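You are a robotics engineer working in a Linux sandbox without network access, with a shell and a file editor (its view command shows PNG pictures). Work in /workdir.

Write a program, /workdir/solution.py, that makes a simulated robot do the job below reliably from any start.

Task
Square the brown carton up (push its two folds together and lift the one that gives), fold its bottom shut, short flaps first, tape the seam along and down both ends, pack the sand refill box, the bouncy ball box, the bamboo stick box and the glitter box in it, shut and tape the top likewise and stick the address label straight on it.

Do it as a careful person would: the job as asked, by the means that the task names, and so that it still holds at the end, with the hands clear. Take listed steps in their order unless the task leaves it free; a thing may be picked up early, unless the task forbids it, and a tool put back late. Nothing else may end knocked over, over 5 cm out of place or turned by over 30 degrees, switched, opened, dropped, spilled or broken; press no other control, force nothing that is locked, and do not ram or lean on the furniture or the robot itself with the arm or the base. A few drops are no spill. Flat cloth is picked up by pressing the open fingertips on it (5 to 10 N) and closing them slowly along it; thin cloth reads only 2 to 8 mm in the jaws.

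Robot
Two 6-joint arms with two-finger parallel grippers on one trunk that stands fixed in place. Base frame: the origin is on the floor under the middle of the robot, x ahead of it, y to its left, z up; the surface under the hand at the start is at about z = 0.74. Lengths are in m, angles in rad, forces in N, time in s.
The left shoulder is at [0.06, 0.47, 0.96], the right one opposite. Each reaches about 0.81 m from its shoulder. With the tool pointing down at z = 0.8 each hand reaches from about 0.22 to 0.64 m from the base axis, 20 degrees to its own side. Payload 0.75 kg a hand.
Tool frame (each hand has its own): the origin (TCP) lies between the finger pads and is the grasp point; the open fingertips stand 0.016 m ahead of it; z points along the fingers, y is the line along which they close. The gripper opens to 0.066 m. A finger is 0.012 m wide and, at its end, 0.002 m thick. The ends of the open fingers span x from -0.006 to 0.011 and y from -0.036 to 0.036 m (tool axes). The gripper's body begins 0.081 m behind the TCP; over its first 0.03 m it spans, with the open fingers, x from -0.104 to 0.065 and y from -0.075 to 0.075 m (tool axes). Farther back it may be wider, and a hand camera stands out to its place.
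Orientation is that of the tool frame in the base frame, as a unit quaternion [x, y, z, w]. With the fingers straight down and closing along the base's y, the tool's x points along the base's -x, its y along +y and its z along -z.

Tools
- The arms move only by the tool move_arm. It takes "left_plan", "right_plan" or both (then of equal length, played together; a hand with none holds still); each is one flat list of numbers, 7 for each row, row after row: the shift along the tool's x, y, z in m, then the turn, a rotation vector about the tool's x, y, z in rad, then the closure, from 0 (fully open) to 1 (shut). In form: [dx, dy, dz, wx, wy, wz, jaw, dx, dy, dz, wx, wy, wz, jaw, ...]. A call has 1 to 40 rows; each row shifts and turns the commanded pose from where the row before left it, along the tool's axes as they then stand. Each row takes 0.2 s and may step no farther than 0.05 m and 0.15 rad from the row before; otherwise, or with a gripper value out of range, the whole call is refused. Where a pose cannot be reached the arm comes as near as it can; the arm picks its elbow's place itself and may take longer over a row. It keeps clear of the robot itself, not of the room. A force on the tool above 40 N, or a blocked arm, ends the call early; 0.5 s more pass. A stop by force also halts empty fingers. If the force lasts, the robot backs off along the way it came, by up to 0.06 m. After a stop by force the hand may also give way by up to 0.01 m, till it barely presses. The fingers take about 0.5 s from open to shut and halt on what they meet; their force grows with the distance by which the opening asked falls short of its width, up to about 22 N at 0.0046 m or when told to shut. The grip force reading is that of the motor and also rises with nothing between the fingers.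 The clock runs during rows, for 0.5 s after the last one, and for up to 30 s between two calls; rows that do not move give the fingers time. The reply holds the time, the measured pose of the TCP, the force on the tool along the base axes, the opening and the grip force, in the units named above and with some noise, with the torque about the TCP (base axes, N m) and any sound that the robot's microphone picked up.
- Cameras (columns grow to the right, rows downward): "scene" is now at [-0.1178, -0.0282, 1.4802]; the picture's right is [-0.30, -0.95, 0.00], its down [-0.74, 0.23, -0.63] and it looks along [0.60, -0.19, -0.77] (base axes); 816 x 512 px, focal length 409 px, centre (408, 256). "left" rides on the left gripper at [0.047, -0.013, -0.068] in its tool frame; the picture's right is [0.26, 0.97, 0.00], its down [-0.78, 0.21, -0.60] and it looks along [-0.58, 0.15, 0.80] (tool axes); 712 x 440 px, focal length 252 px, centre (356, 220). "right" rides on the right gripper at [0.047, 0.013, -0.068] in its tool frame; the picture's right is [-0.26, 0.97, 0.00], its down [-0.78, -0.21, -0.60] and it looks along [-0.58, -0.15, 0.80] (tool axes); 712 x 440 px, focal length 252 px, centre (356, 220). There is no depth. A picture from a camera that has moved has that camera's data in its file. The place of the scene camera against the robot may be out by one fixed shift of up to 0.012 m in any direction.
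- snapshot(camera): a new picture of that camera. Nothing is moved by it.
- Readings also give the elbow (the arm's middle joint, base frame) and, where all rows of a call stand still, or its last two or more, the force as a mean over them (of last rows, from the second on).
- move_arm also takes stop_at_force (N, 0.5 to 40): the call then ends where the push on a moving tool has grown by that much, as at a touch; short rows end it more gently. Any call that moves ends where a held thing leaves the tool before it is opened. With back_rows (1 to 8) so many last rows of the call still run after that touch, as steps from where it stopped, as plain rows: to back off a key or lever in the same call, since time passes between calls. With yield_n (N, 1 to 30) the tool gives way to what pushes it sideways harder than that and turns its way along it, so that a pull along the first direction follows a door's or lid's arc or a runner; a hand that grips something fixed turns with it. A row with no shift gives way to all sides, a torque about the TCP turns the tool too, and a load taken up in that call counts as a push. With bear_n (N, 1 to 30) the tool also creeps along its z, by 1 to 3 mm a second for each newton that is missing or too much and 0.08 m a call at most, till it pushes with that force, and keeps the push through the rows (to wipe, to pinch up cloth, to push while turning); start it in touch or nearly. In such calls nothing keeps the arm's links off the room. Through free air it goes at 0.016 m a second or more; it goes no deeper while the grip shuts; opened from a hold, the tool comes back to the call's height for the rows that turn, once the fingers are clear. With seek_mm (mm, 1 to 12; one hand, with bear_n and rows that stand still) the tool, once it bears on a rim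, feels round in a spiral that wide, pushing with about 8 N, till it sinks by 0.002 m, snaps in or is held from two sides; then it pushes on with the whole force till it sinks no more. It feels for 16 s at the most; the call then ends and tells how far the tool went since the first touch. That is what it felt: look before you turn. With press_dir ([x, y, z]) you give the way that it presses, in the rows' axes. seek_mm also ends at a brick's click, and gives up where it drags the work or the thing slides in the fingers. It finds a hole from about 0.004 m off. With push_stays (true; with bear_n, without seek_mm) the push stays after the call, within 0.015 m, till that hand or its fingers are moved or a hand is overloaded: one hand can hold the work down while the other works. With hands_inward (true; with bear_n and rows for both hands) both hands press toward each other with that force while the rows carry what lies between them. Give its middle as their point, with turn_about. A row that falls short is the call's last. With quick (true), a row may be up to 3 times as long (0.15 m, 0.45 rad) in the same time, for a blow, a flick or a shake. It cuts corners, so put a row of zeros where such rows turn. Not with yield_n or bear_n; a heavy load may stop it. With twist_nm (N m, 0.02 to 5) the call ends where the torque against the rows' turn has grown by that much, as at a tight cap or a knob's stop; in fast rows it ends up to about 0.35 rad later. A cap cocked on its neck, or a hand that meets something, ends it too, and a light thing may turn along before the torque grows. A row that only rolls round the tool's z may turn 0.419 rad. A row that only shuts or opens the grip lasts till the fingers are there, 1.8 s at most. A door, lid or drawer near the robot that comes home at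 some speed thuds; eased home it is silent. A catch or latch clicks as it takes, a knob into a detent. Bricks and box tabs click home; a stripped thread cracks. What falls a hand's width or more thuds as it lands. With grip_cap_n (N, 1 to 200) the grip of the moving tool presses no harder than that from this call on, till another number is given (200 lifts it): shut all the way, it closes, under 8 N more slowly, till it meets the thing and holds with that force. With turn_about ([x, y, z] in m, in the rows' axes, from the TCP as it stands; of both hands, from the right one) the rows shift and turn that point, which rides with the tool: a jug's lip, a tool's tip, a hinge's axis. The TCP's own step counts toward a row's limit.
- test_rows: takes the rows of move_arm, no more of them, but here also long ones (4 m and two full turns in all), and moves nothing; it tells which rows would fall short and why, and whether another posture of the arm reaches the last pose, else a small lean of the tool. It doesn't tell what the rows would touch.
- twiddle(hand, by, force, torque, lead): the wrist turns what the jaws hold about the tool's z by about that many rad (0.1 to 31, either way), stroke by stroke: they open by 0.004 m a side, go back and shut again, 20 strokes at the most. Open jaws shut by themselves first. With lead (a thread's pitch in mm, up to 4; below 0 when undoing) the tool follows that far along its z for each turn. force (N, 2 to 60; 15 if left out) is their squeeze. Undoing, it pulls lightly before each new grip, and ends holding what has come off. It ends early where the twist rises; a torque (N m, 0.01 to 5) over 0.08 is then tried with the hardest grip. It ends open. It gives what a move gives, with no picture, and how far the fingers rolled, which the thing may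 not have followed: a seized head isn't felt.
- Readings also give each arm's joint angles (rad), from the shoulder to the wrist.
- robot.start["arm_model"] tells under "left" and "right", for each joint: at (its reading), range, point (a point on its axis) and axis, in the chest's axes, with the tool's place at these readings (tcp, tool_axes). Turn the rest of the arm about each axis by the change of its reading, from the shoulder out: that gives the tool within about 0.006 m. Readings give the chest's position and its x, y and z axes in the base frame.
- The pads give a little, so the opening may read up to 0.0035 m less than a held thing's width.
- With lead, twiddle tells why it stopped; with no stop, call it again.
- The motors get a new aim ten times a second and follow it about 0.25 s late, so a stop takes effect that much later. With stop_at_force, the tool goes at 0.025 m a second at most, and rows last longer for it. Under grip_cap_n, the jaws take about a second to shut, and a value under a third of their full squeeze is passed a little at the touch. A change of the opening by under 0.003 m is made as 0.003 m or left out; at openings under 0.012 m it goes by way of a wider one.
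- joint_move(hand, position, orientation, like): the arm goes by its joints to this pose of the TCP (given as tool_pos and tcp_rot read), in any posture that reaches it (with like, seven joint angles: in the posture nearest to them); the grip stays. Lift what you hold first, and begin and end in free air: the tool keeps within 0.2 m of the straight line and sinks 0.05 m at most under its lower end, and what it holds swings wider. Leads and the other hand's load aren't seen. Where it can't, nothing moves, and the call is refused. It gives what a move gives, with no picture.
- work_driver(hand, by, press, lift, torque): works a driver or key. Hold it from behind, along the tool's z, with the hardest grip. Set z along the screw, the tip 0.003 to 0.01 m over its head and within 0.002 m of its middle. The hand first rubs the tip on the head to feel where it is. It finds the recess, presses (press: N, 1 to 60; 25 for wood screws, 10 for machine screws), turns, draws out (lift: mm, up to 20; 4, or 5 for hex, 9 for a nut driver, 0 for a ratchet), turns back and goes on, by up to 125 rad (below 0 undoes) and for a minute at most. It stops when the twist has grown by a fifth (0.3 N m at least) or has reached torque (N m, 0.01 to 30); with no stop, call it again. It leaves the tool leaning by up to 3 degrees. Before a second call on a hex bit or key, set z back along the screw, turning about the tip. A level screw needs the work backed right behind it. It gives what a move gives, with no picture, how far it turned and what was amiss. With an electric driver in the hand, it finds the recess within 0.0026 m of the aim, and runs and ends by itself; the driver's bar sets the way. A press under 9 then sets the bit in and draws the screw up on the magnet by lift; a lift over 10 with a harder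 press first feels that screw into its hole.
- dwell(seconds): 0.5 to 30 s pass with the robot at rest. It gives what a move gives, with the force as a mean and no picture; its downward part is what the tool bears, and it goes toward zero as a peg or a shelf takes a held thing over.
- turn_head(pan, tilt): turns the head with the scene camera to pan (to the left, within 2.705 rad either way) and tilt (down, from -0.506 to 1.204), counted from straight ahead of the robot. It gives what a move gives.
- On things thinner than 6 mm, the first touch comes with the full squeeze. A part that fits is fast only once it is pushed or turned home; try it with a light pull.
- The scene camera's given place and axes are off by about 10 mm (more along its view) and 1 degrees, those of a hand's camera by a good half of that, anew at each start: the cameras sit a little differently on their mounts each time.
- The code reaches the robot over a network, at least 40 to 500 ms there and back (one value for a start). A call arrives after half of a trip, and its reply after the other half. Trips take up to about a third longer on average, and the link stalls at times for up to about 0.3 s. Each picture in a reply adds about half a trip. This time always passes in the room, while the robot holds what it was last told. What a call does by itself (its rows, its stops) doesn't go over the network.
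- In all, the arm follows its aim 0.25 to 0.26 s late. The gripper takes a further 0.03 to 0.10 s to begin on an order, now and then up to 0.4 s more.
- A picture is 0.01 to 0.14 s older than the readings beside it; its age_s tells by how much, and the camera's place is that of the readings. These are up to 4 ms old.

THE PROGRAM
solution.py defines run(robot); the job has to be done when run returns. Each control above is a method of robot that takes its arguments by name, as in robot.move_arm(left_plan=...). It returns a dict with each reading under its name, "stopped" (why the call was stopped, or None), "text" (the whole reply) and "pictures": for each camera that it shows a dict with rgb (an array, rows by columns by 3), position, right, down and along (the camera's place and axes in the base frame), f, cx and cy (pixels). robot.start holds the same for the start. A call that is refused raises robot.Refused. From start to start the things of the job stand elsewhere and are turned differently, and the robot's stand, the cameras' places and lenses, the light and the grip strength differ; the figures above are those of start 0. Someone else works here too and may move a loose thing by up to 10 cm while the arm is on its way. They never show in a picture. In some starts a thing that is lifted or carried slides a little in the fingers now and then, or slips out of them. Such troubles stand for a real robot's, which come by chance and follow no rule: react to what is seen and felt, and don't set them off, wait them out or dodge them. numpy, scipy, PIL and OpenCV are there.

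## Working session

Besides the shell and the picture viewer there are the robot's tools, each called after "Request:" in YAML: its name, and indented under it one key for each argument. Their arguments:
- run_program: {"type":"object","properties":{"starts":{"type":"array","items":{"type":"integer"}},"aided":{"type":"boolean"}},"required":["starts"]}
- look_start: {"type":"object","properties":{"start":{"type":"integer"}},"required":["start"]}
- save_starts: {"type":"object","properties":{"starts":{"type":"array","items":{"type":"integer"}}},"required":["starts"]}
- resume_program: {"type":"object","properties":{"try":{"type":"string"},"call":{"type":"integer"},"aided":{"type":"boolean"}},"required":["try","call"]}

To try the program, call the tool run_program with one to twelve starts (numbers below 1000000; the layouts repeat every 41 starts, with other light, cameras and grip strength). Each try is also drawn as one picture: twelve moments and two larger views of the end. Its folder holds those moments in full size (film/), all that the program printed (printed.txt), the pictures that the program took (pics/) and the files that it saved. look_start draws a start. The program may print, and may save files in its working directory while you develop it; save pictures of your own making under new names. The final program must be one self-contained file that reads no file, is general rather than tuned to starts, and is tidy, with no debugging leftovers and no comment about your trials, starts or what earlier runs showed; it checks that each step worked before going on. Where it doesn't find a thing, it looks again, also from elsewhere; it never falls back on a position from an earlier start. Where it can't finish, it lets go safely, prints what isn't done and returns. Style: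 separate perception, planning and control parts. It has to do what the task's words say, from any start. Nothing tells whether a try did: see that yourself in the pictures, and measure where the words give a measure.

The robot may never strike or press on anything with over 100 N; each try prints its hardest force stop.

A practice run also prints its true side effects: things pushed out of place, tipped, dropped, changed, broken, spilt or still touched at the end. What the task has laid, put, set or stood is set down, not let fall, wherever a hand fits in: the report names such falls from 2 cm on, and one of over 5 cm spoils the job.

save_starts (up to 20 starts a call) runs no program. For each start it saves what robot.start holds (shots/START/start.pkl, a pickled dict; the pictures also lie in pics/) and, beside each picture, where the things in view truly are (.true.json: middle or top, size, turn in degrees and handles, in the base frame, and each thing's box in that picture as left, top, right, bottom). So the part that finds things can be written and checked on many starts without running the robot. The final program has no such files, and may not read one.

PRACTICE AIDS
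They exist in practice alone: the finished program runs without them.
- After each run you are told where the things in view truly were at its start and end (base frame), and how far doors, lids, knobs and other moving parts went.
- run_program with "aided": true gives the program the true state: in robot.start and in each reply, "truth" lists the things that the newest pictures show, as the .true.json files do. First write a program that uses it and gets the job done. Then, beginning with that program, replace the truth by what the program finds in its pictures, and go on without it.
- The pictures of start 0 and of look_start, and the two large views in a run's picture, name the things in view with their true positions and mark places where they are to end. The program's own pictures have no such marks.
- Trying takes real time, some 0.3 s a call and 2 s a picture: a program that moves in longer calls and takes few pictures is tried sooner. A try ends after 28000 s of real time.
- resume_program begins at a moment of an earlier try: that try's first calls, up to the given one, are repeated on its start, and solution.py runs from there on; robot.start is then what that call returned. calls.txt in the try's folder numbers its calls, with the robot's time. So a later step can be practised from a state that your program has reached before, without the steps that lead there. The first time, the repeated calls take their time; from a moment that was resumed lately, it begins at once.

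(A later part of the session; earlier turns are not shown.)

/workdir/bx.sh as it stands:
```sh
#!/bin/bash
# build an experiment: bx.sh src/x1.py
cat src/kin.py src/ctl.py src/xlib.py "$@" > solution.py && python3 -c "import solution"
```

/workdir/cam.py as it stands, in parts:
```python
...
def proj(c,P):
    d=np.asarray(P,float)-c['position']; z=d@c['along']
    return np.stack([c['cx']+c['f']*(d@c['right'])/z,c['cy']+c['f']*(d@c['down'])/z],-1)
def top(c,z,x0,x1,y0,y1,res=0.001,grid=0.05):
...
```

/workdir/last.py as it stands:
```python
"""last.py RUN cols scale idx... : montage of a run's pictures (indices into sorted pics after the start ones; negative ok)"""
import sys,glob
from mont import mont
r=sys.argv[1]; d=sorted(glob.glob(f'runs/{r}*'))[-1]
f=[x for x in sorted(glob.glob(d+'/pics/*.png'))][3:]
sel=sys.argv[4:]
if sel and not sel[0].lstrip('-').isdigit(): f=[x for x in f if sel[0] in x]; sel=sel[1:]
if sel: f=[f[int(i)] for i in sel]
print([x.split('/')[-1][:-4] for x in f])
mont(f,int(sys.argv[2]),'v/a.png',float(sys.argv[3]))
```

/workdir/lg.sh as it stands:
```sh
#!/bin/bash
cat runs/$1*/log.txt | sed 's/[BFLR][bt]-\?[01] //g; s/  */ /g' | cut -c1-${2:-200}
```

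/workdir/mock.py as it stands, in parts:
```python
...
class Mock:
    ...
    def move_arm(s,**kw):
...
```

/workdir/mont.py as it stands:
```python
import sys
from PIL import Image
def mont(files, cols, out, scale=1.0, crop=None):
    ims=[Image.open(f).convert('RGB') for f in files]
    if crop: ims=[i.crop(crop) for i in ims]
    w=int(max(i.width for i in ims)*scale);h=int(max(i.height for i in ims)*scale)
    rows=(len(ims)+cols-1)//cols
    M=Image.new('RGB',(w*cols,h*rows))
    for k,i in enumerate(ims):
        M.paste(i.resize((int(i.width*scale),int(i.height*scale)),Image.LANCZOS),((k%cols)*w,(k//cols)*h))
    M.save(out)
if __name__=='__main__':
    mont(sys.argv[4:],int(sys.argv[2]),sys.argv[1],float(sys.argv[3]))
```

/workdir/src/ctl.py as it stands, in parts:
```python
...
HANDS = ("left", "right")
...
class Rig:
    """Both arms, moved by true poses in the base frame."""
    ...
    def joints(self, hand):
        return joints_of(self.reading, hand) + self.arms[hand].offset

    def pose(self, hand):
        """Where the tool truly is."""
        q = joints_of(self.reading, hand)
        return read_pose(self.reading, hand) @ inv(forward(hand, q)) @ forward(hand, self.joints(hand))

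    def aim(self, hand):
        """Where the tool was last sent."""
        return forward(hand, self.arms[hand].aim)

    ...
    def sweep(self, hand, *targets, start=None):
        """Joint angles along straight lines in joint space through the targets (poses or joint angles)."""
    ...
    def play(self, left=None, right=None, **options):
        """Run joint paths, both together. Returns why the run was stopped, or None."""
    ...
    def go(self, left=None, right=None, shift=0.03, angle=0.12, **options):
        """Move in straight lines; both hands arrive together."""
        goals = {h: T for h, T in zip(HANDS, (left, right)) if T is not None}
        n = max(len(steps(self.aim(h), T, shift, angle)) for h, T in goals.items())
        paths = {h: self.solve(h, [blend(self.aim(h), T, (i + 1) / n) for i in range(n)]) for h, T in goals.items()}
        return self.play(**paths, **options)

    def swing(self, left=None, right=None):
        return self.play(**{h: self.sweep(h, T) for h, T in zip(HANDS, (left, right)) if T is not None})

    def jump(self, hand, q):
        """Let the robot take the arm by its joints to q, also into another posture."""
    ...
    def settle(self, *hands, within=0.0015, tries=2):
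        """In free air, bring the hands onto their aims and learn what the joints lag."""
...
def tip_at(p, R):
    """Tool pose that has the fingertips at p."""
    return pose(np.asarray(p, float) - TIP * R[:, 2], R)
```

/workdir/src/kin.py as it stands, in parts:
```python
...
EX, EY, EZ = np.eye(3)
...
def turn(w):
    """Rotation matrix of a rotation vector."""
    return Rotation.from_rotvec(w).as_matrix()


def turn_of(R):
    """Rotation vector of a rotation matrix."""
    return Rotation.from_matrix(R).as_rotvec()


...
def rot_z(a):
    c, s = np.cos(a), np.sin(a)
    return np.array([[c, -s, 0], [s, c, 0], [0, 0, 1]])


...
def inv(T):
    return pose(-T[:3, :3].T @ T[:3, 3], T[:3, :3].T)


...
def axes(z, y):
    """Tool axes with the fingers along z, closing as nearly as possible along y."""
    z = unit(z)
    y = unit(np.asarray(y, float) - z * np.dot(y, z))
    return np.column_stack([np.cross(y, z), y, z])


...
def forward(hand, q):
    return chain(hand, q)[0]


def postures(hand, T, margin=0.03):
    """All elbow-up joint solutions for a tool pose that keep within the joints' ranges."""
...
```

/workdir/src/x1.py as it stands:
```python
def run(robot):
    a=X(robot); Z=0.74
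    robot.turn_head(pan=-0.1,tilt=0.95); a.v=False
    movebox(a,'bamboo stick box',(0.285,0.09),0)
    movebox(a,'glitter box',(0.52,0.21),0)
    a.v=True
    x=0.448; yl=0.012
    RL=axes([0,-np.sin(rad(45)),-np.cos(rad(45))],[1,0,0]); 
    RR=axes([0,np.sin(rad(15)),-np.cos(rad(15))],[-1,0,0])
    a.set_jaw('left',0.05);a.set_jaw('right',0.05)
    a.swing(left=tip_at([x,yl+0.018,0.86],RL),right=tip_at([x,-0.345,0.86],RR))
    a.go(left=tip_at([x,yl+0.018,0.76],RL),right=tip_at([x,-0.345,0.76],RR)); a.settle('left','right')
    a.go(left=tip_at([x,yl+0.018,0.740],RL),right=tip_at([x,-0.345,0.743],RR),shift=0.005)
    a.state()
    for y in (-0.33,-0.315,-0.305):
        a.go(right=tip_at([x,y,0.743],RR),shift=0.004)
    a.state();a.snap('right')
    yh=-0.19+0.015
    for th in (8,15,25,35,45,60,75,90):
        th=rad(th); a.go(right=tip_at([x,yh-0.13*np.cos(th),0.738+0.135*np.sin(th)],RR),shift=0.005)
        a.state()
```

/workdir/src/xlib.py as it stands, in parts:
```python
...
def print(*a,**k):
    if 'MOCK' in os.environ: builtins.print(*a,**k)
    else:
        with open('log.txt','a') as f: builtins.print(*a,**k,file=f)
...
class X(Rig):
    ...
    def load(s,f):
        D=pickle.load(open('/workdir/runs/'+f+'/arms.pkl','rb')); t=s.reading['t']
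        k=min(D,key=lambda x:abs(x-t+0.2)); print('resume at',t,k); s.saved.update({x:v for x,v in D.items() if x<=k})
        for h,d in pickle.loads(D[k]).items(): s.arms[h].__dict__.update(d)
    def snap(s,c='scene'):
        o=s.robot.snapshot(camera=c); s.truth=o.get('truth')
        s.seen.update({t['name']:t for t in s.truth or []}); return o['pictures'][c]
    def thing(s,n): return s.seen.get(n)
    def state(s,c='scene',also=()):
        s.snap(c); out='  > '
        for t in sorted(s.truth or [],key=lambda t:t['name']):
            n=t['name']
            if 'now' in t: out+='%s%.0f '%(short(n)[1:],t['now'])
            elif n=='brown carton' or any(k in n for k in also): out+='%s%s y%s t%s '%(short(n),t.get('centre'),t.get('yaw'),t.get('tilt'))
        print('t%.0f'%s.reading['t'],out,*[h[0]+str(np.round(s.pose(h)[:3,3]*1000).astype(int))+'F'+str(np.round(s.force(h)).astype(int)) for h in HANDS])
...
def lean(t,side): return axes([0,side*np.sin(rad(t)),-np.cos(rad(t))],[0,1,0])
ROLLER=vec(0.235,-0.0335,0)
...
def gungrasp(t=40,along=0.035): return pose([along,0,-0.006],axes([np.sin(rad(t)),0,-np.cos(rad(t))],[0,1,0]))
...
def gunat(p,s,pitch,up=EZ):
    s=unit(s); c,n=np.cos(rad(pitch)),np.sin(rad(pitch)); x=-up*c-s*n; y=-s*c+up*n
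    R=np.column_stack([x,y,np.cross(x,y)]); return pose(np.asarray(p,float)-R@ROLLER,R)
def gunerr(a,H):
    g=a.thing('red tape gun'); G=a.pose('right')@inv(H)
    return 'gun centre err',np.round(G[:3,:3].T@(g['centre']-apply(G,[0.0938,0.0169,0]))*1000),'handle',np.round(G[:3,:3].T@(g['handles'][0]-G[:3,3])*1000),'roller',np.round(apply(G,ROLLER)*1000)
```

```bash
cd /workdir && cat > src/x6.py <<'E'
def run(robot):
    a=X(robot); a.load('016_start12'); H=gungrasp(); s=-EX; y=-0.22
    def G(x,z,p): return gunat([x,y,z],s,p)@H
    def note(w): print('#',w,a.arms['right'].aim,a.joints('right'),a.reading['t'],a.reading['stopped'],[l for l in a.reading['text'].split('\n') if not l.startswith(('left','right_','right joints','chest','head','t:'))],[k for k in a.reading if not k.startswith(('left','right','chest','head'))])
    q0=a.arms['right'].aim.copy(); q=q0.copy(); q[1:3]=-0.1,2.0; q[4]=0.6
    P=a.sweep('right',q); rows=[]; A=a.arms['right'].command
    for p in P:
        B=forward('right',p-a.arms['right'].offset); S=inv(A)@B; rows+=[*S[:3,3],*turn_of(S[:3,:3]),1]; A=B
    print(robot.test_rows(right_plan=[float(v) for v in rows])['text'])
    a.jump('right',q); note('jump')
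    a.play(right=a.sweep('right',postures('right',G(0.53,0.87,40))[0])); note('sweep')
    def show(): a.state(also=['tape']); print(*gunerr(a,H)); note('') if len(a.reading['text'].split('\n'))>23 else 0
    a.go(left=tip_at([0.44,-0.02,0.738],lean(35,-1)),right=G(0.53,0.79,40)); a.settle('right'); show()
    for z in (0.77,0.762,0.754): a.go(right=G(0.53,z,40),shift=0.005); show()
    for x in (0.50,0.46,0.42): a.go(right=G(x,0.754,40),shift=0.01); show()
    a.snap('left')
    a.go(right=G(0.40,0.80,40),shift=0.01); show(); a.snap('left')
    a.go(right=G(0.36,0.82,20),shift=0.01); show(); a.snap('left')
    a.go(right=G(0.36,0.82,-10),shift=0.01); show(); a.snap('left')
    a.go(right=G(0.36,0.80,-40),shift=0.01); show(); a.snap('left')
    print([t['name'] for t in a.truth if 'carton' not in t['name']])
E
./bx.sh src/x6.py
```

```text
(no output)
```

Request:
resume_program:
  try: "016_start12"
  call: 10
  aided: true

```text
start 12: the program ran to its end; ended at 42 s after 32 calls; force stops 0; side effects: order carton left is still touched; order gun is still touched; picture: runs/018_start12/film.png
truly, at the start (base frame, m): brown carton middle [0.448, -0.09, 0.742], turned -90.0 degrees; sand refill box middle [0.334, 0.169, 0.758], turned -137.0 degrees; brown carton inside top [0.403, -0.09, 0.813], turned -90.0 degrees; bouncy ball box middle [0.451, 0.213, 0.757], turned 78.0 degrees; bamboo stick box middle [0.372, 0.082, 0.755], turned -92.0 degrees; glitter box middle [0.512, 0.047, 0.756], turned 73.0 degrees; address label middle [0.608, 0.13, 0.815], turned -90.0 degrees; brown carton back wall middle [0.448, -0.23, 0.751], turned to 178.0 degrees (shut 90.0, open 0.0); brown carton back bottom flap middle [0.362, -0.23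, 0.751], turned to 0.0 degrees (shut 90.0, open 0.0); brown carton back top flap middle [0.534, -0.23, 0.751], turned to 0.0 degrees (shut 90.0, open 0.0); brown carton front bottom flap middle [0.362, -0.09, 0.742], turned to 0.0 degrees (shut 90.0, open 0.0); brown carton left wall middle [0.448, -0.06, 0.748], turned to 2.0 degrees (shut 90.0, open 0.0); brown carton left bottom flap middle [0.366, -0.06, 0.748], turned to 0.0 degrees (shut 90.0, open 0.0); brown carton front top flap middle [0.534, -0.09, 0.742], turned to 0.0 degrees (shut 90.0, open 0.0); brown carton left top flap middle [0.53, -0.06, 0.748], turned to 0.0 degrees (shut 90.0, open 0.0); red tape gun middle [0.472, -0.453, 0.769], turned 5.0 degrees
truly, at the end (base frame, m): brown carton middle [0.451, -0.095, 0.742], turned -90.0 degrees; sand refill box middle [0.334, 0.169, 0.758], turned -137.0 degrees; brown carton inside top [0.407, -0.095, 0.813], turned -90.0 degrees; bouncy ball box middle [0.451, 0.213, 0.757], turned 78.0 degrees; bamboo stick box middle [0.372, 0.082, 0.755], turned -92.0 degrees; glitter box middle [0.512, 0.047, 0.756], turned 73.0 degrees; address label middle [0.608, 0.13, 0.815], turned -90.0 degrees; brown carton left wall middle [0.452, -0.065, 0.748], turned to 2.0 degrees (shut 90.0, open 0.0); red tape gun middle [0.494, -0.231, 0.869], turned -173.0 degrees; brown carton left bottom flap middle [0.369, -0.064, 0.748], turned to 0.0 degrees (shut 90.0, open 0.0); brown carton left top flap middle [0.534, -0.065, 0.748], turned to 0.0 degrees (shut 90.0, open 0.0); brown carton front bottom flap middle [0.365, -0.094, 0.742], turned to 0.0 degrees (shut 90.0, open 0.0); brown carton front top flap middle [0.538, -0.095, 0.742], turned to 0.1 degrees (shut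 90.0, open 0.0); brown carton back top flap middle [0.537, -0.235, 0.75], turned to 0.5 degrees (shut 90.0, open 0.0); brown carton back wall middle [0.451, -0.235, 0.751], turned to 178.0 degrees (shut 90.0, open 0.0); brown carton back bottom flap middle [0.364, -0.234, 0.751], turned to 0.0 degrees (shut 90.0, open 0.0)
truly, parts that move: brown carton back wall turns from 90 (shut) to 0 (open) degrees: 178 at the start, 178 to 178 on the way, 178 at the end; brown carton back bottom flap turns from 90 (shut) to 0 (open) degrees: 0 at the start, 0 to 0 on the way, 0 at the end; brown carton back top flap turns from 90 (shut) to 0 (open) degrees: 0 at the start, 0 to 0.5 on the way, 0.5 at the end; brown carton front bottom flap turns from 90 (shut) to 0 (open) degrees: 0 at the start, 0 to 0 on the way, 0 at the end; brown carton left wall turns from 90 (shut) to 0 (open) degrees: 2 at the start, 2 to 2 on the way, 2 at the end; brown carton left bottom flap turns from 90 (shut) to 0 (open) degrees: 0 at the start, 0 to 0 on the way, 0 at the end; brown carton front top flap turns from 90 (shut) to 0 (open) degrees: 0 at the start, 0 to 0.1 on the way, 0.1 at the end; brown carton left top flap turns from 90 (shut) to 0 (open) degrees: 0 at the start, 0 to 0 on the way, 0 at the end
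```

```bash
cd /workdir && ./lg.sh 018 300;  python3 last.py 018 3 0.75 scene 0 1 3 4 6 7
```

```text
resume at 13.7 13.7
right hand would fall short: row 2 (row 2: the arm can't take that pose from this posture; short by 0.013 m and 0.017 rad; another posture of the arm reaches the last pose)
# jump [-0.071 -0.1 2. -0.545 0.6 0.415] [-0.077 -0.07 2.016 -0.534 0.596 0.398] 15.4 None [] ['stopped', 'text', 't', 'truth', 'pictures']
# sweep [ 0.347 -0.103 2.091 1.258 0.655 0.713] [ 0.346 -0.079 2.103 1.261 0.652 0.713] 19.1 None [] ['stopped', 'text', 't', 'truth', 'pictures']
t22 > C[0.451, -0.094, 0.742] y-90.0 t0 Bw178 Lw2 Rw2 redtapegun[0.477, -0.228, 0.923] y-7.0 t87 l[444 -16 765]F[-8 8 11] r[ 427 -216 957]F[ 2 2 -12]
gun centre err [-1. 0. 6.] handle [-1. 0. -0.] roller [ 527. -223. 780.]
t24 > C[0.451, -0.094, 0.742] y-90.0 t0 Bw178 Lw2 Rw2 redtapegun[0.476, -0.23, 0.906] y-7.0 t86 l[444 -16 765]F[-8 8 10] r[ 427 -218 940]F[2 2 2]
gun centre err [-1. -0. 6.] handle [-1. 1. -0.] roller [ 528. -226. 764.]
t25 > C[0.451, -0.094, 0.742] y-90.0 t0 Bw178 Lw2 Rw2 redtapegun[0.479, -0.229, 0.905] y-6.0 t87 l[444 -16 764]F[-6 7 11] r[ 428 -217 937]F[0 2 5]
gun centre err [-2. 1. 6.] handle [-2. 1. 0.] roller [ 534. -224. 764.]
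t26 > C[0.451, -0.094, 0.742] y-90.0 t0 Bw178 Lw2 Rw2 redtapegun[0.481, -0.229, 0.903] y-6.0 t87 l[444 -16 764]F[-6 8 12] r[ 430 -217 933]F[1 1 8]
gun centre err [-2. 1. 6.] handle [-2. -1. -0.] roller [ 538. -224. 762.]
t28 > C[0.451, -0.094, 0.742] y-90.0 t0 Bw178 Lw2 Rw2 redtapegun[0.45, -0.228, 0.902] y-6.0 t86 l[445 -16 764]F[-8 8 11] r[ 399 -216 932]F[10 2 -3]
gun centre err [-2. 1. 6.] handle [-1. -1. 0.] roller [ 507. -223. 761.]
t29 > C[0.451, -0.094, 0.742] y-90.0 t0 Bw178 Lw2 Rw2 redtapegun[0.41, -0.229, 0.903] y-6.0 t86 l[445 -16 764]F[-5 6 11] r[ 359 -216 932]F[10 2 -3]
gun centre err [-3. 1. 7.] handle [-2. -1. 0.] roller [ 467. -223. 761.]
t31 > C[0.451, -0.094, 0.742] y-90.0 t0 Bw178 Lw2 Rw2 redtapegun[0.371, -0.228, 0.903] y-6.0 t87 l[445 -16 764]F[-5 6 11] r[ 320 -215 933]F[10 3 -3]
gun centre err [-2. 2. 7.] handle [-2. -0. 1.] roller [ 427. -222. 761.]
t33 > C[0.451, -0.094, 0.742] y-90.0 t0 Bw178 Lw2 redtapegun[0.346, -0.23, 0.936] y-7.0 t87 l[445 -17 764]F[-5 6 10] r[ 296 -217 968]F[ 1 -2 -11]
gun centre err [-3. 2. 6.] handle [-2. -0. 0.] roller [ 396. -225. 791.]
t35 > C[0.451, -0.095, 0.742] y-90.0 t0 Bw178 Lw2 redtapegun[0.357, -0.228, 0.964] y-13.0 t86 l[445 -17 764]F[-4 4 10] r[ 321 -216 1011]F[-10 -4 -8]
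gun centre err [-3. 2. 5.] handle [-3. 1. -0.] roller [ 354. -225. 811.]
t38 > C[0.451, -0.095, 0.742] y-90.0 t0 Bw178 Lw2 redtapegun[0.435, -0.231, 0.944] y-156.0 t86 l[445 -17 764]F[-4 4 10] r[ 427 -218 1003]F[-14 -3 -6]
gun centre err [-3. 2. 6.] handle [-2. 2. -1.] roller [ 357. -228. 812.]
t42 > C[0.451, -0.095, 0.742] y-90.0 t0 Bw178 Lw2 Rw2 redtapegun[0.493, -0.231, 0.869] y-173.0 t87 l[445 -17 764]F[-3 4 10] r[ 514 -220 923]F[-20 -4 -3]
gun centre err [-3. 1. 5.] handle [-3. 2. -1.] roller [ 361. -228. 791.]
['sand refill box', 'bouncy ball box', 'bamboo stick box', 'glitter box', 'address label', 'red tape gun']
['028_scene', '030_scene', '034_scene', '037_scene', '043_scene', '046_scene']
```

```bash
cd /workdir && python3 - <<'E'
import glob
from PIL import Image
f=sorted(glob.glob('runs/018*/pics/*scene.png')); g=sorted(glob.glob('runs/018*/pics/*left.png'))
M=Image.new('RGB',(1500,880))
for k,i in enumerate((3,6,7)): M.paste(Image.open(f[i]).crop((330,120,630,384)).resize((500,440),Image.LANCZOS),(k*500,0))
for k,i in enumerate((0,2)): M.paste(Image.open(g[i]),(k*750,440))
M.save('v/a.png')
E
```

```text
(no output)
```

View /workdir/v/a.png

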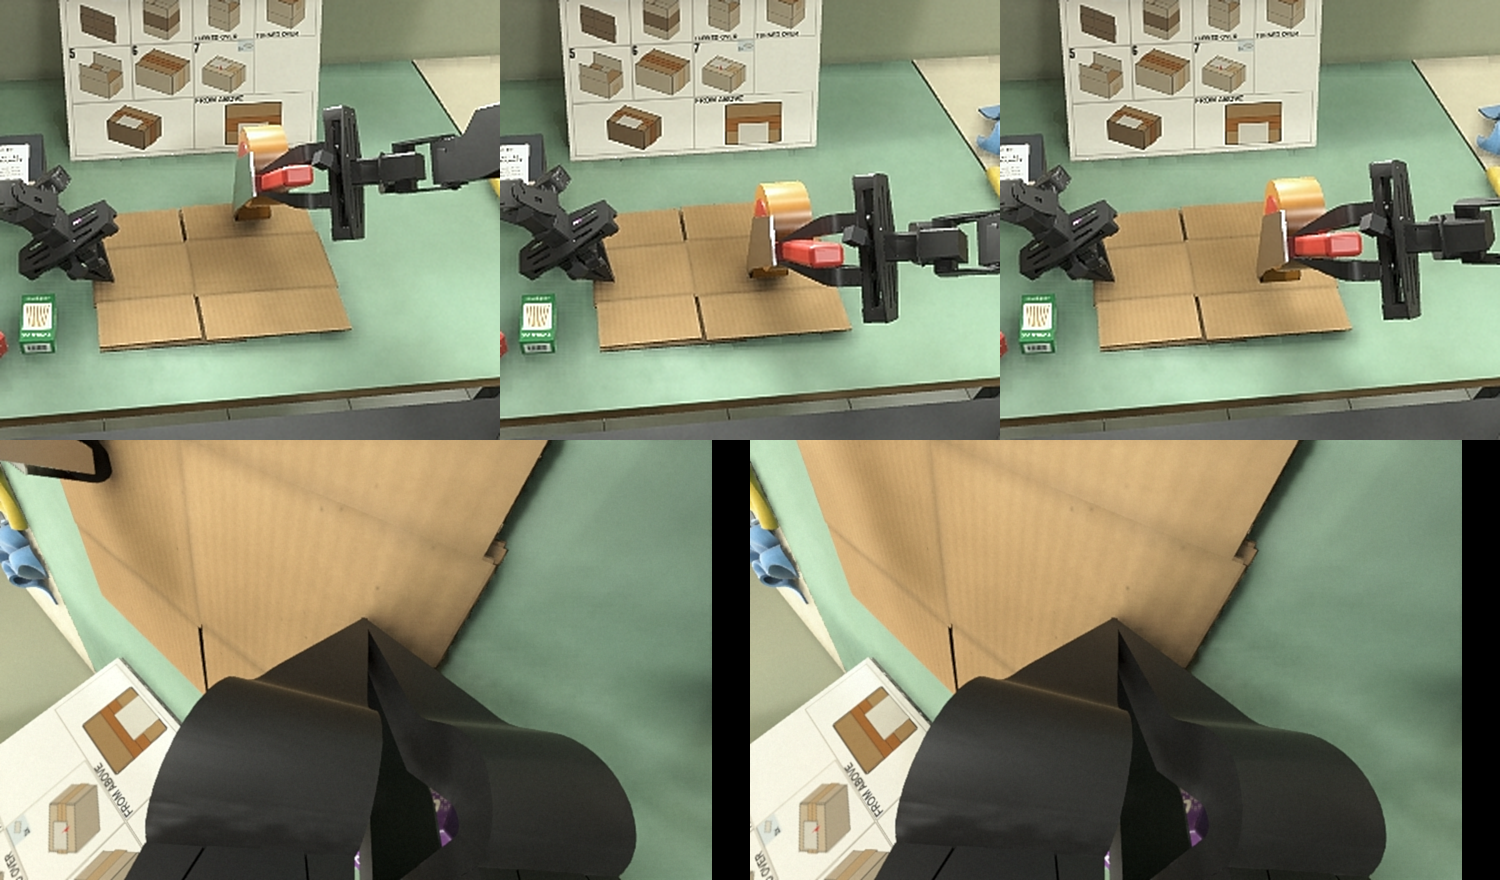

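```bash
cd /workdir && python3 - <<'E'
import glob
from PIL import Image
M=Image.new('RGB',(1500,600))
M.paste(Image.open('runs/004_start12/pics/014_right.png').crop((280,230,460,430)).resize((540,600),Image.LANCZOS),(0,0))
M.paste(Image.open('runs/004_start12/pics/025_right.png').crop((240,200,500,360)).resize((960,590),Image.LANCZOS),(540,0))
M.save('v/a.png')
E
```

```text
(no output)
```

View /workdir/v/a.png

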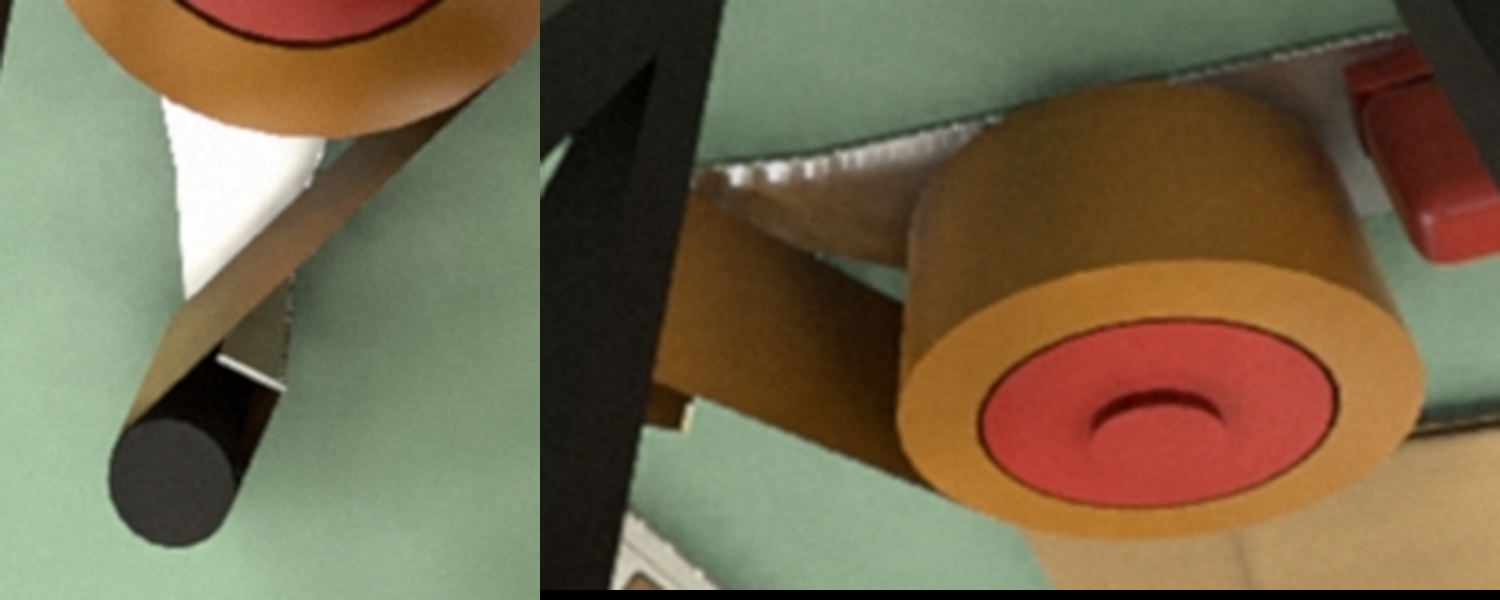

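```bash
cd /workdir && head -19 runs/018*/calls.txt | tail -11 | tr '\n' ';'; cat >> src/xlib.py <<'E'
CAM={'left':pose([0.047,-0.013,-0.068],np.array([[0.26,0.97,0],[-0.78,0.21,-0.6],[-0.58,0.15,0.8]]).T),'right':pose([0.047,0.013,-0.068],np.array([[-0.26,0.97,0],[-0.78,-0.21,-0.6],[-0.58,-0.15,0.8]]).T)}
for h in CAM: CAM[h][:3,:3]=turn(turn_of(CAM[h][:3,:3]))
E
cat > src/x7.py <<'E'
def run(robot):
    a=X(robot); a.load('018_start12'); H=gungrasp(); s=-EX
    def G(x,y,z,p): return gunat([x,y,z],s,p)@H
    def show(): a.state(also=['tape']); print(*gunerr(a,H))
    a.go(right=G(0.50,-0.12,0.90,20))
    for yaw in (0,):
        R=axes([0,-1,-0.2],[-1,0,0]) ; R=R if R[2,0]>0 else R@rot_z(np.pi)
        a.swing(left=pose([0.50,0.0,0.92],R)); a.snap('left')
        a.go(left=pose([0.50,-0.05,0.92],R)); a.snap('left')
        a.go(left=pose([0.55,-0.05,0.90],R)); a.snap('left')
        a.go(left=pose([0.50,0.03,0.92],R))
    a.swing(left=tip_at([0.40,-0.005,0.80],lean(45,-1))); a.go(left=tip_at([0.40,-0.005,0.738],lean(45,-1)))
    for y,p,d in ((-0.25,10,0.02),(-0.19,60,0.02),(-0.09,25,0.015)):
        print('variant',y,p,d)
        a.go(right=G(0.555,y,0.80,p)); a.go(right=G(0.555,y,0.764-d,p),shift=0.005); robot.dwell(seconds=1.5); show()
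        a.go(right=G(0.46,y,0.764-d,p),shift=0.008); show()
        a.go(right=G(0.50,y,0.764-d,p),shift=0.008)
        a.go(right=G(0.48,y,0.81,p),shift=0.01); show()
E
./bx.sh src/x7.py; grep -c . runs/018*/calls.txt
```

```text
9 12.2 s move_arm;10 13.7 s move_arm;11 13.8 s test_rows;12 15.4 s joint_move;13 19.1 s move_arm;14 20.3 s move_arm;15 21.1 s move_arm;16 21.9 s move_arm;17 22.0 s snapshot;18 23.7 s move_arm;19 23.8 s snapshot;42
```

```bash
cd /workdir && python3 - <<'E'
# let the mock start from a saved arm state
s=open('src/xlib.py').read()
s=s.replace("        for h,d in pickle.loads(D[k]).items(): s.arms[h].__dict__.update(d)\n","""        for h,d in pickle.loads(D[k]).items(): s.arms[h].__dict__.update(d)
        if 'MOCK' in os.environ:
            for h in HANDS: s.robot.T[h]=s.arms[h].command; s.robot.q[h]=s.arms[h].aim-s.arms[h].offset
            s.reading=s.robot.move_arm(**{h+'_plan':[0]*6+[s.arms[h].jaw] for h in HANDS})
""")
open('src/xlib.py','w').write(s)
E
./bx.sh src/x7.py; T0=19.1 timeout 100 python3 mock.py 12 2>&1 | tail -5
```

```text
mock t 68 calls 23
```

Request:
resume_program:
  try: "018_start12"
  call: 13
  aided: true

```text
start 12: the program ran to its end; ended at 75 s after 37 calls; force stops 0; side effects: order carton left is still touched; order carton left bottom is still touched; order gun is still touched; order sticks is still touched; picture: runs/019_start12/film.png
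truly, at the start (base frame, m): brown carton middle [0.448, -0.09, 0.742], turned -90.0 degrees; sand refill box middle [0.334, 0.169, 0.758], turned -137.0 degrees; brown carton inside top [0.403, -0.09, 0.813], turned -90.0 degrees; bouncy ball box middle [0.451, 0.213, 0.757], turned 78.0 degrees; bamboo stick box middle [0.372, 0.082, 0.755], turned -92.0 degrees; glitter box middle [0.512, 0.047, 0.756], turned 73.0 degrees; address label middle [0.608, 0.13, 0.815], turned -90.0 degrees; brown carton back wall middle [0.448, -0.23, 0.751], turned to 178.0 degrees (shut 90.0, open 0.0); brown carton back bottom flap middle [0.362, -0.23, 0.751], turned to 0.0 degrees (shut 90.0, open 0.0); brown carton back top flap middle [0.534, -0.23, 0.751], turned to 0.0 degrees (shut 90.0, open 0.0); brown carton front bottom flap middle [0.362, -0.09, 0.742], turned to 0.0 degrees (shut 90.0, open 0.0); brown carton left wall middle [0.448, -0.06, 0.748], turned to 2.0 degrees (shut 90.0, open 0.0); brown carton left bottom flap middle [0.366, -0.06, 0.748], turned to 0.0 degrees (shut 90.0, open 0.0); brown carton front top flap middle [0.534, -0.09, 0.742], turned to 0.0 degrees (shut 90.0, open 0.0); brown carton left top flap middle [0.53, -0.06, 0.748], turned to 0.0 degrees (shut 90.0, open 0.0); red tape gun middle [0.472, -0.453, 0.769], turned 5.0 degrees
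truly, at the end (base frame, m): sand refill box middle [0.334, 0.169, 0.758], turned -137.0 degrees; brown carton inside top [0.406, -0.095, 0.813], turned -90.0 degrees; bouncy ball box middle [0.451, 0.213, 0.757], turned 78.0 degrees; bamboo stick box middle [0.373, 0.071, 0.755], turned -95.0 degrees; glitter box middle [0.512, 0.047, 0.756], turned 73.0 degrees; address label middle [0.606, 0.145, 0.815], turned -110.0 degrees; brown carton left bottom flap middle [0.368, -0.065, 0.748], turned to 0.2 degrees (shut 90.0, open 0.0); red tape gun middle [0.458, -0.117, 0.953], turned -58.0 degrees; brown carton left wall middle [0.451, -0.065, 0.748], turned to 2.0 degrees (shut 90.0, open 0.0); brown carton front bottom flap middle [0.364, -0.095, 0.742], turned to 0.1 degrees (shut 90.0, open 0.0); brown carton left top flap middle [0.533, -0.065, 0.748], turned to 0.0 degrees (shut 90.0, open 0.0); brown carton front top flap middle [0.537, -0.095, 0.742], turned to 0.0 degrees (shut 90.0, open 0.0); brown carton back bottom flap middle [0.364, -0.235, 0.751], turned to 0.0 degrees (shut 90.0, open 0.0); brown carton back wall middle [0.45, -0.235, 0.751], turned to 178.0 degrees (shut 90.0, open 0.0); label feeder middle [0.632, 0.132, 0.777], turned -92.0 degrees; brown carton back top flap middle [0.537, -0.235, 0.75], turned to 0.6 degrees (shut 90.0, open 0.0)
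truly, parts that move: brown carton back wall turns from 90 (shut) to 0 (open) degrees: 178 at the start, 178 to 178 on the way, 178 at the end; brown carton back bottom flap turns from 90 (shut) to 0 (open) degrees: 0 at the start, 0 to 0 on the way, 0 at the end; brown carton back top flap turns from 90 (shut) to 0 (open) degrees: 0 at the start, 0 to 0.8 on the way, 0.6 at the end; brown carton front bottom flap turns from 90 (shut) to 0 (open) degrees: 0 at the start, 0 to 0.1 on the way, 0.1 at the end; brown carton left wall turns from 90 (shut) to 0 (open) degrees: 2 at the start, 2 to 2 on the way, 2 at the end; brown carton left bottom flap turns from 90 (shut) to 0 (open) degrees: 0 at the start, 0 to 0.3 on the way, 0.2 at the end; brown carton front top flap turns from 90 (shut) to 0 (open) degrees: 0 at the start, 0 to 0 on the way, 0 at the end; brown carton left top flap turns from 90 (shut) to 0 (open) degrees: 0 at the start, 0 to 0 on the way, 0 at the end
```

```bash
cd /workdir && ./lg.sh 019 300;  python3 - <<'E'
import glob
from PIL import Image
f=sorted(glob.glob('runs/019*/pics/*scene.png')); g=sorted(glob.glob('runs/019*/pics/*left.png'))
M=Image.new('RGB',(1500,880))
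for k,i in enumerate((2,5,8)): M.paste(Image.open(f[i]).crop((330,120,630,384)).resize((500,440),Image.LANCZOS),(k*500,0))
for k,i in enumerate((1,2)): M.paste(Image.open(g[i]),(k*750,440))
M.save('v/a.png')
E
```

```text
resume at 19.1 19.1
variant -0.25 10 0.02
t37 > Bw178 Lw2 Rw2 redtapegun[0.583, -0.255, 0.911] y-39.0 t84 l[404 0 762]F[-5 8 14] r[ 558 -242 963]F[11 3 22]
gun centre err [-4. -1. 9.] handle [-2. 2. -5.] roller [ 561. -238. 760.]
t42 > Bw178 Lw2 Rw2 redtapegun[0.485, -0.278, 0.899] y-74.0 t60 l[404 0 762]F[-4 6 13] r[ 460 -246 938]F[14 2 -4]
gun centre err [-16. 1. 26.] handle [ -3. 1. -21.] roller [ 462. -254. 735.]
t47 > Bw178 Lw2 Rw2 redtapegun[0.503, -0.273, 0.953] y-76.0 t64 l[404 -1 762]F[-3 5 13] r[ 478 -244 995]F[ 1 -1 -11]
gun centre err [-14. 1. 22.] handle [ -4. 3. -17.] roller [ 473. -253. 792.]
variant -0.19 60 0.02
t52 > Bw178 Lw2 Rw2 redtapegun[0.443, -0.216, 0.864] y-34.0 t70 l[405 -1 762]F[-3 5 12] r[ 397 -185 867]F[-7 -3 8]
gun centre err [-17. 2. 25.] handle [ -3. -0. -21.] roller [ 556. -194. 741.]
t57 > Bw178 Lw2 Rw2 redtapegun[0.35, -0.22, 0.864] y-35.0 t70 l[405 -1 762]F[-2 4 13] r[ 305 -188 866]F[ 8 5 -9]
gun centre err [-18. 2. 26.] handle [ -4. -1. -21.] roller [ 463. -199. 740.]
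t61 > Bw178 Lw2 Rw2 redtapegun[0.365, -0.225, 0.92] y-42.0 t66 l[405 -1 762]F[-2 4 12] r[ 323 -189 925]F[ 7 6 -14]
gun centre err [-19. 0. 30.] handle [ -2. 1. -24.] roller [ 474. -200. 791.]
variant -0.09 25 0.015
t66 > Bw178 Lw2 Rw2 redtapegun[0.536, -0.117, 0.901] y-55.0 t62 l[405 -2 762]F[-2 4 11] r[502 -86 933]F[ 0 -1 4]
gun centre err [-15. 0. 24.] handle [ -3. 2. -20.] roller [555. -95. 738.]
t71 > Bw178 Lw2 Rw2 redtapegun[0.438, -0.12, 0.9] y-58.0 t60 l[405 -2 762]F[-2 3 12] r[405 -87 929]F[12 8 -8]
gun centre err [-18. 1. 26.] handle [ -5. 2. -21.] roller [455. -98. 733.]
t75 > Bw178 Lw2 Rw2 redtapegun[0.458, -0.117, 0.953] y-58.0 t61 l[405 -2 762]F[-1 4 12] r[425 -85 984]F[ 0 0 -12]
gun centre err [-16. 1. 25.] handle [ -4. 2. -20.] roller [472. -96. 787.]
```

View /workdir/v/a.png

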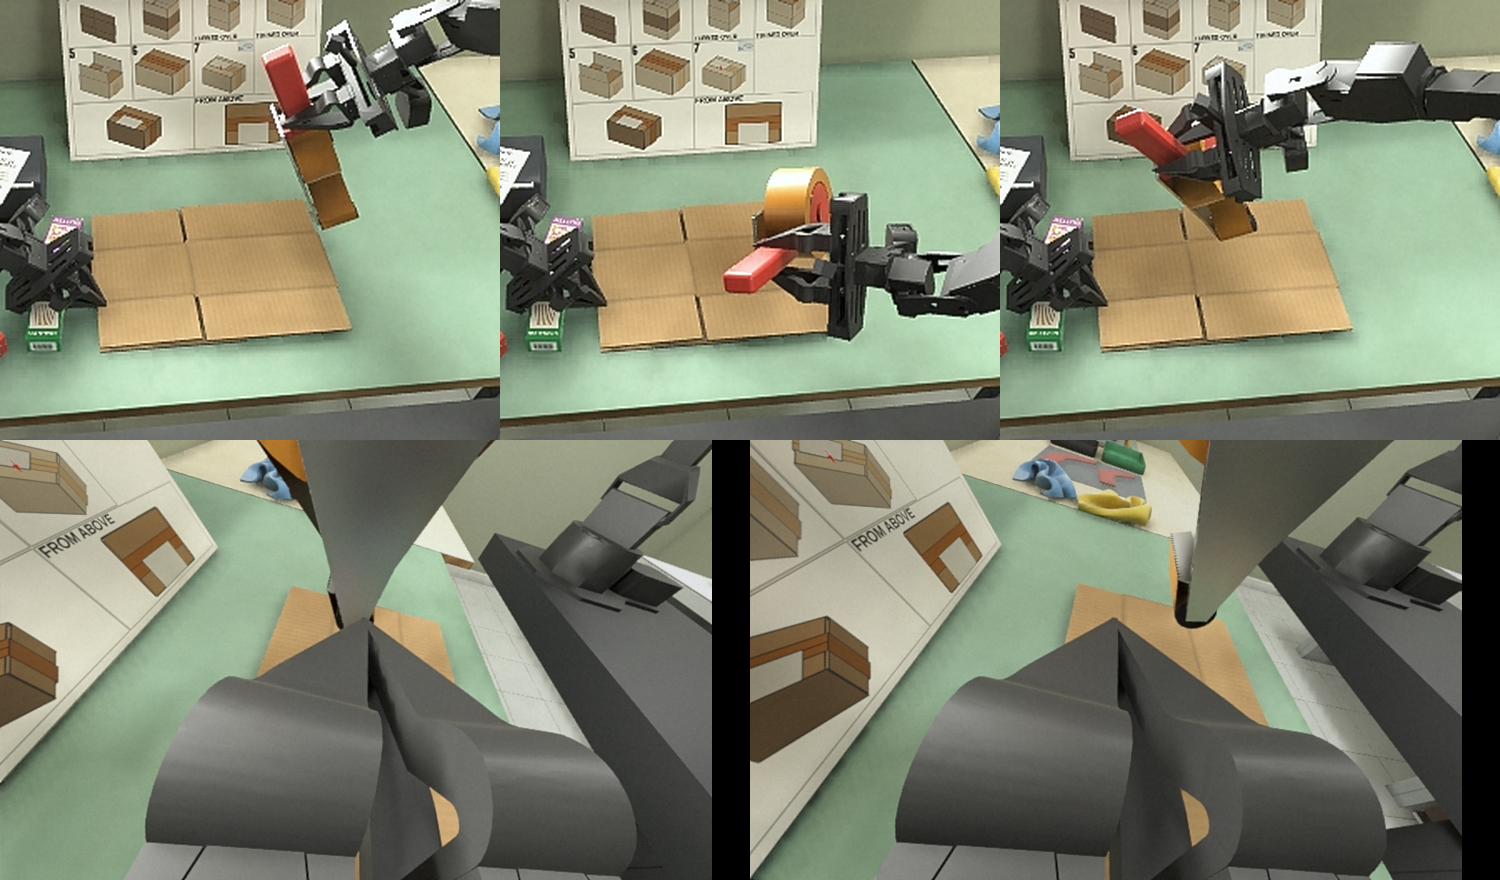

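```bash
cd /workdir
python3 - <<'E'
import pickle,numpy as np,cv2
from cam import *
out=pickle.load(open('v/cal.pkl','rb'))['runs/009_start12']
log,rec=pickle.load(open('runs/009_start12/sysid.pkl','rb'))
ims=[]
for (h,c,o),l in zip(rec,out):
    T=l[-1]; c=dict(c,position=T[:3,3],right=T[:3,0],down=T[:3,1],along=T[:3,2])
    d=np.linalg.norm(T[:3,3]-[0.36,-0.13,0.75]); uv=proj(c,[0.36,-0.13,0.75])
    print(h,T[:3,3].round(2),round(d,2),uv.round())
    if h!='scene' and 0<uv[0]<712 and 0<uv[1]<300: ims.append((d,top(c,0.752,0.315,0.415,-0.16,-0.10,0.00025,0.01)))
ims.sort(key=lambda x:x[0])
Image.fromarray(np.hstack([i for d,i in ims[:6]])).save('v/a.png')
E
```

```text
left [0.38 0.03 0.97] 0.27 [276. 168.]
left [ 0.33 -0.04  0.99] 0.26 [341.  55.]
left [0.4  0.03 0.96] 0.27 [390. 100.]
left [ 0.38 -0.02  0.99] 0.27 [291. -78.]
left [ 0.35 -0.01  0.99] 0.27 [349. 258.]
left [ 0.41 -0.05  0.94] 0.21 [372. 188.]
left [0.37 0.02 0.9 ] 0.21 [301. 243.]
left [0.5  0.04 0.99] 0.33 [381. 223.]
left [0.5  0.12 0.97] 0.36 [367. 244.]
left [0.36 0.02 1.02] 0.31 [303. 169.]
left [0.36 0.02 0.94] 0.24 [294.  68.]
right [ 0.32 -0.3   0.96] 0.27 [484. 145.]
right [ 0.4  -0.25  1.  ] 0.28 [422. 149.]
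right [ 0.32 -0.21  0.96] 0.23 [420. 111.]
right [ 0.54 -0.25  0.94] 0.29 [419. 158.]
right [ 0.27 -0.16  0.98] 0.25 [318. 104.]
right [ 0.29 -0.16  0.99] 0.25 [355. 211.]
right [ 0.51 -0.28  0.97] 0.31 [481.  84.]
right [ 0.46 -0.14  0.98] 0.25 [424. 222.]
right [ 0.34 -0.16  0.96] 0.21 [308. 168.]
right [ 0.32 -0.17  1.03] 0.28 [394. 164.]
right [ 0.35 -0.16  1.03] 0.29 [349. 156.]
scene [-0.11  0.01  1.48] 0.88 [448. 314.]
```

View /workdir/v/a.png

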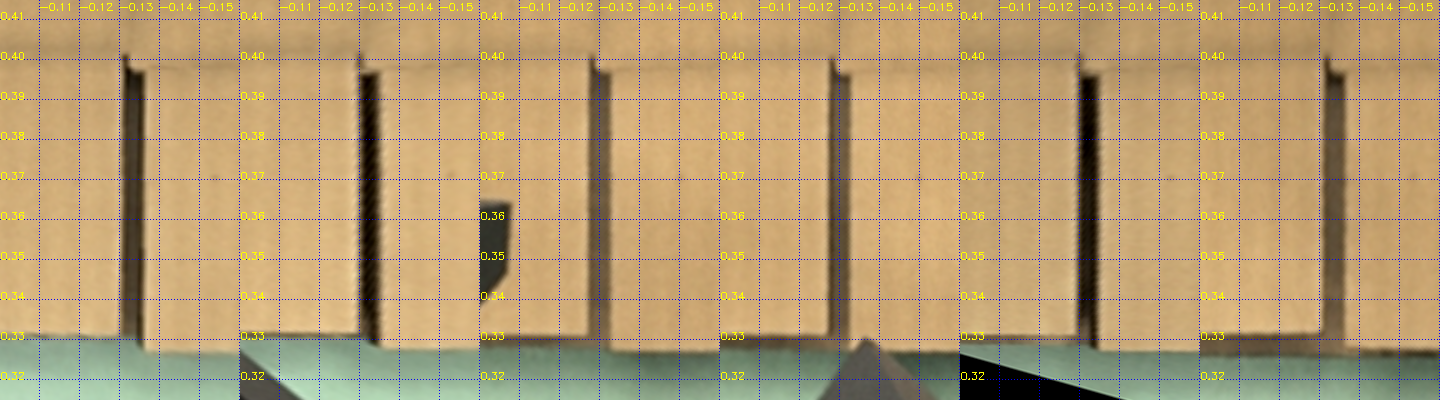

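```bash
cd /workdir && python3 - <<'E'
import json,numpy as np
for n in range(31):
    D={}
    for c in('scene','left','right'):
        for t in json.load(open(f'shots/{n}/pics/000_{c}.true.json'))['things']: D[t['name']]=t
    def f(k,key='centre'):
        t=D.get(k); return '%4d,%4d,%4d'%(t[key][0]*1000,t[key][1]*1000,t['yaw']) if t else ' '*14
    print('%2d'%n,'C',f('brown carton'),'G',f('red tape gun'),'Lb',f('address label'),'|',*[f(k)[:9] for k in('sand refill box','bouncy ball box','bamboo stick box','glitter box')])
E
```

```text
 0 C  472,-150, -95 G                Lb  570,  90, -80 |  314,  79  431, 139  293,-119  464,  27
 1 C  392, -42,  16 G                Lb  611, 226, -83 |  378, 294  498, 274  333, 202  500, 183
 2 C  412,-105, -88 G                Lb  590, 136, -58 |  318,  62  434, 172  302, 164  577, -14
 3 C  465,-118,-118 G                Lb  617, 138, -96 |  334, 191  458, 201  327,  46  479, 100
 4 C  392,-168,-101 G                Lb  627, 107,-113 |  477,  22  354, 134  383,   6  613,-169
 5 C                G  443,-426,  16 Lb  656, 109, -90 |  356, 199  480, 163  339,  77  504,  64
 6 C  508,-162, -88 G                Lb  641, 109, -92 |  405, 146  545,  90  374, -23  510,   6
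 7 C  414,-139, -73 G                Lb  630, 120, -74 |  340, 210  451, 210  344,  36  508, 102
 8 C  318,-297, -97 G                Lb  532, -19, -89 |  298,  33  427,  -6  330,-124  431,-127
 9 C  427,-214, -87 G                Lb  575,  72, -83 |  324,  79  476,  55  352, -17  529, -57
10 C                G                Lb  647, 150, -75 |  327, 162  437, 146  381,  35  542,  95
11 C  477, -47, -88 G                Lb  611, 200,-111 |  393, 251  497, 252  359, 143  451, 130
12 C  448, -90, -90 G  472,-453,   5 Lb  608, 130, -90 |  334, 169  451, 213  372,  82  512,  47
13 C  417,-124, -56 G                Lb  584,  85,-106 |  338, 175  438, 189  353,  44  457,  66
14 C  353,-107, -98 G                Lb  544, 108, -89 |  307, 156  430, 166  294,  75  437,  62
15 C  362,-110, -89 G                Lb  613, 117, -80 |  374, 196  512, 157  359,  46  487,  31
16 C  437, -57, -87 G                Lb  531, 210, -95 |  333, 267  427, 237  319, 105  509,  87
17 C  435,-153, -91 G                Lb  580, 112, -92 |  258,  35  461, 129  394,   7  477,  12
18 C  408,-133, -87 G  501,-485,  20 Lb  634, 125, -69 |  326, 202  464, 196  398, 120  525, 101
19 C  340,-202, -86 G                Lb  616,  42,-119 |  315,  61  430, 106  341, -42  506, -21
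20 C  376, -74, -87 G                Lb  600, 137, -89 |  634, -65  342, 167  352,  70  473, 121
21 C  448, -90, -90 G                Lb  608, 130, -90 |  336, 212  512, 194  328,  66  506,  55
22 C  378,-146, -97 G                Lb  530,  62, -91 |  311, 119  417, 136  311,  26  410,  37
23 C  448,-190, -90 G                Lb  608,  30, -90 |  342,  58  460, 101  617,-119  445, -37
24 C  448, -90, -90 G  472,-453,   5 Lb  608, 130, -90 |  348, 175  461, 144  348,  85  516,  74
25 C  358,-130, -66 G  458,-455,  19 Lb  619, 116, -93 |  320, 147  535, 200  340,  38  465,  97
26 C                G                Lb  658, 168, -99 |  392, 208  544, 187  411,  83  533,  74
27 C  399, -70,-106 G                Lb  591, 214,-109 |  332, 252  447, 200  320, 142  462, 105
28 C  420,-283, -68 G                Lb  582, -28, -83 |  347,  19  458,  44  334, -90  441, -65
29 C  492, -75, -67 G                Lb  625, 174, -88 |  320, 240  429, 264  330, 114  490, 161
30 C  397, -95, -97 G                Lb  648, 138, -77 |  310, 197  537, 187  380,  89  520,  60
```

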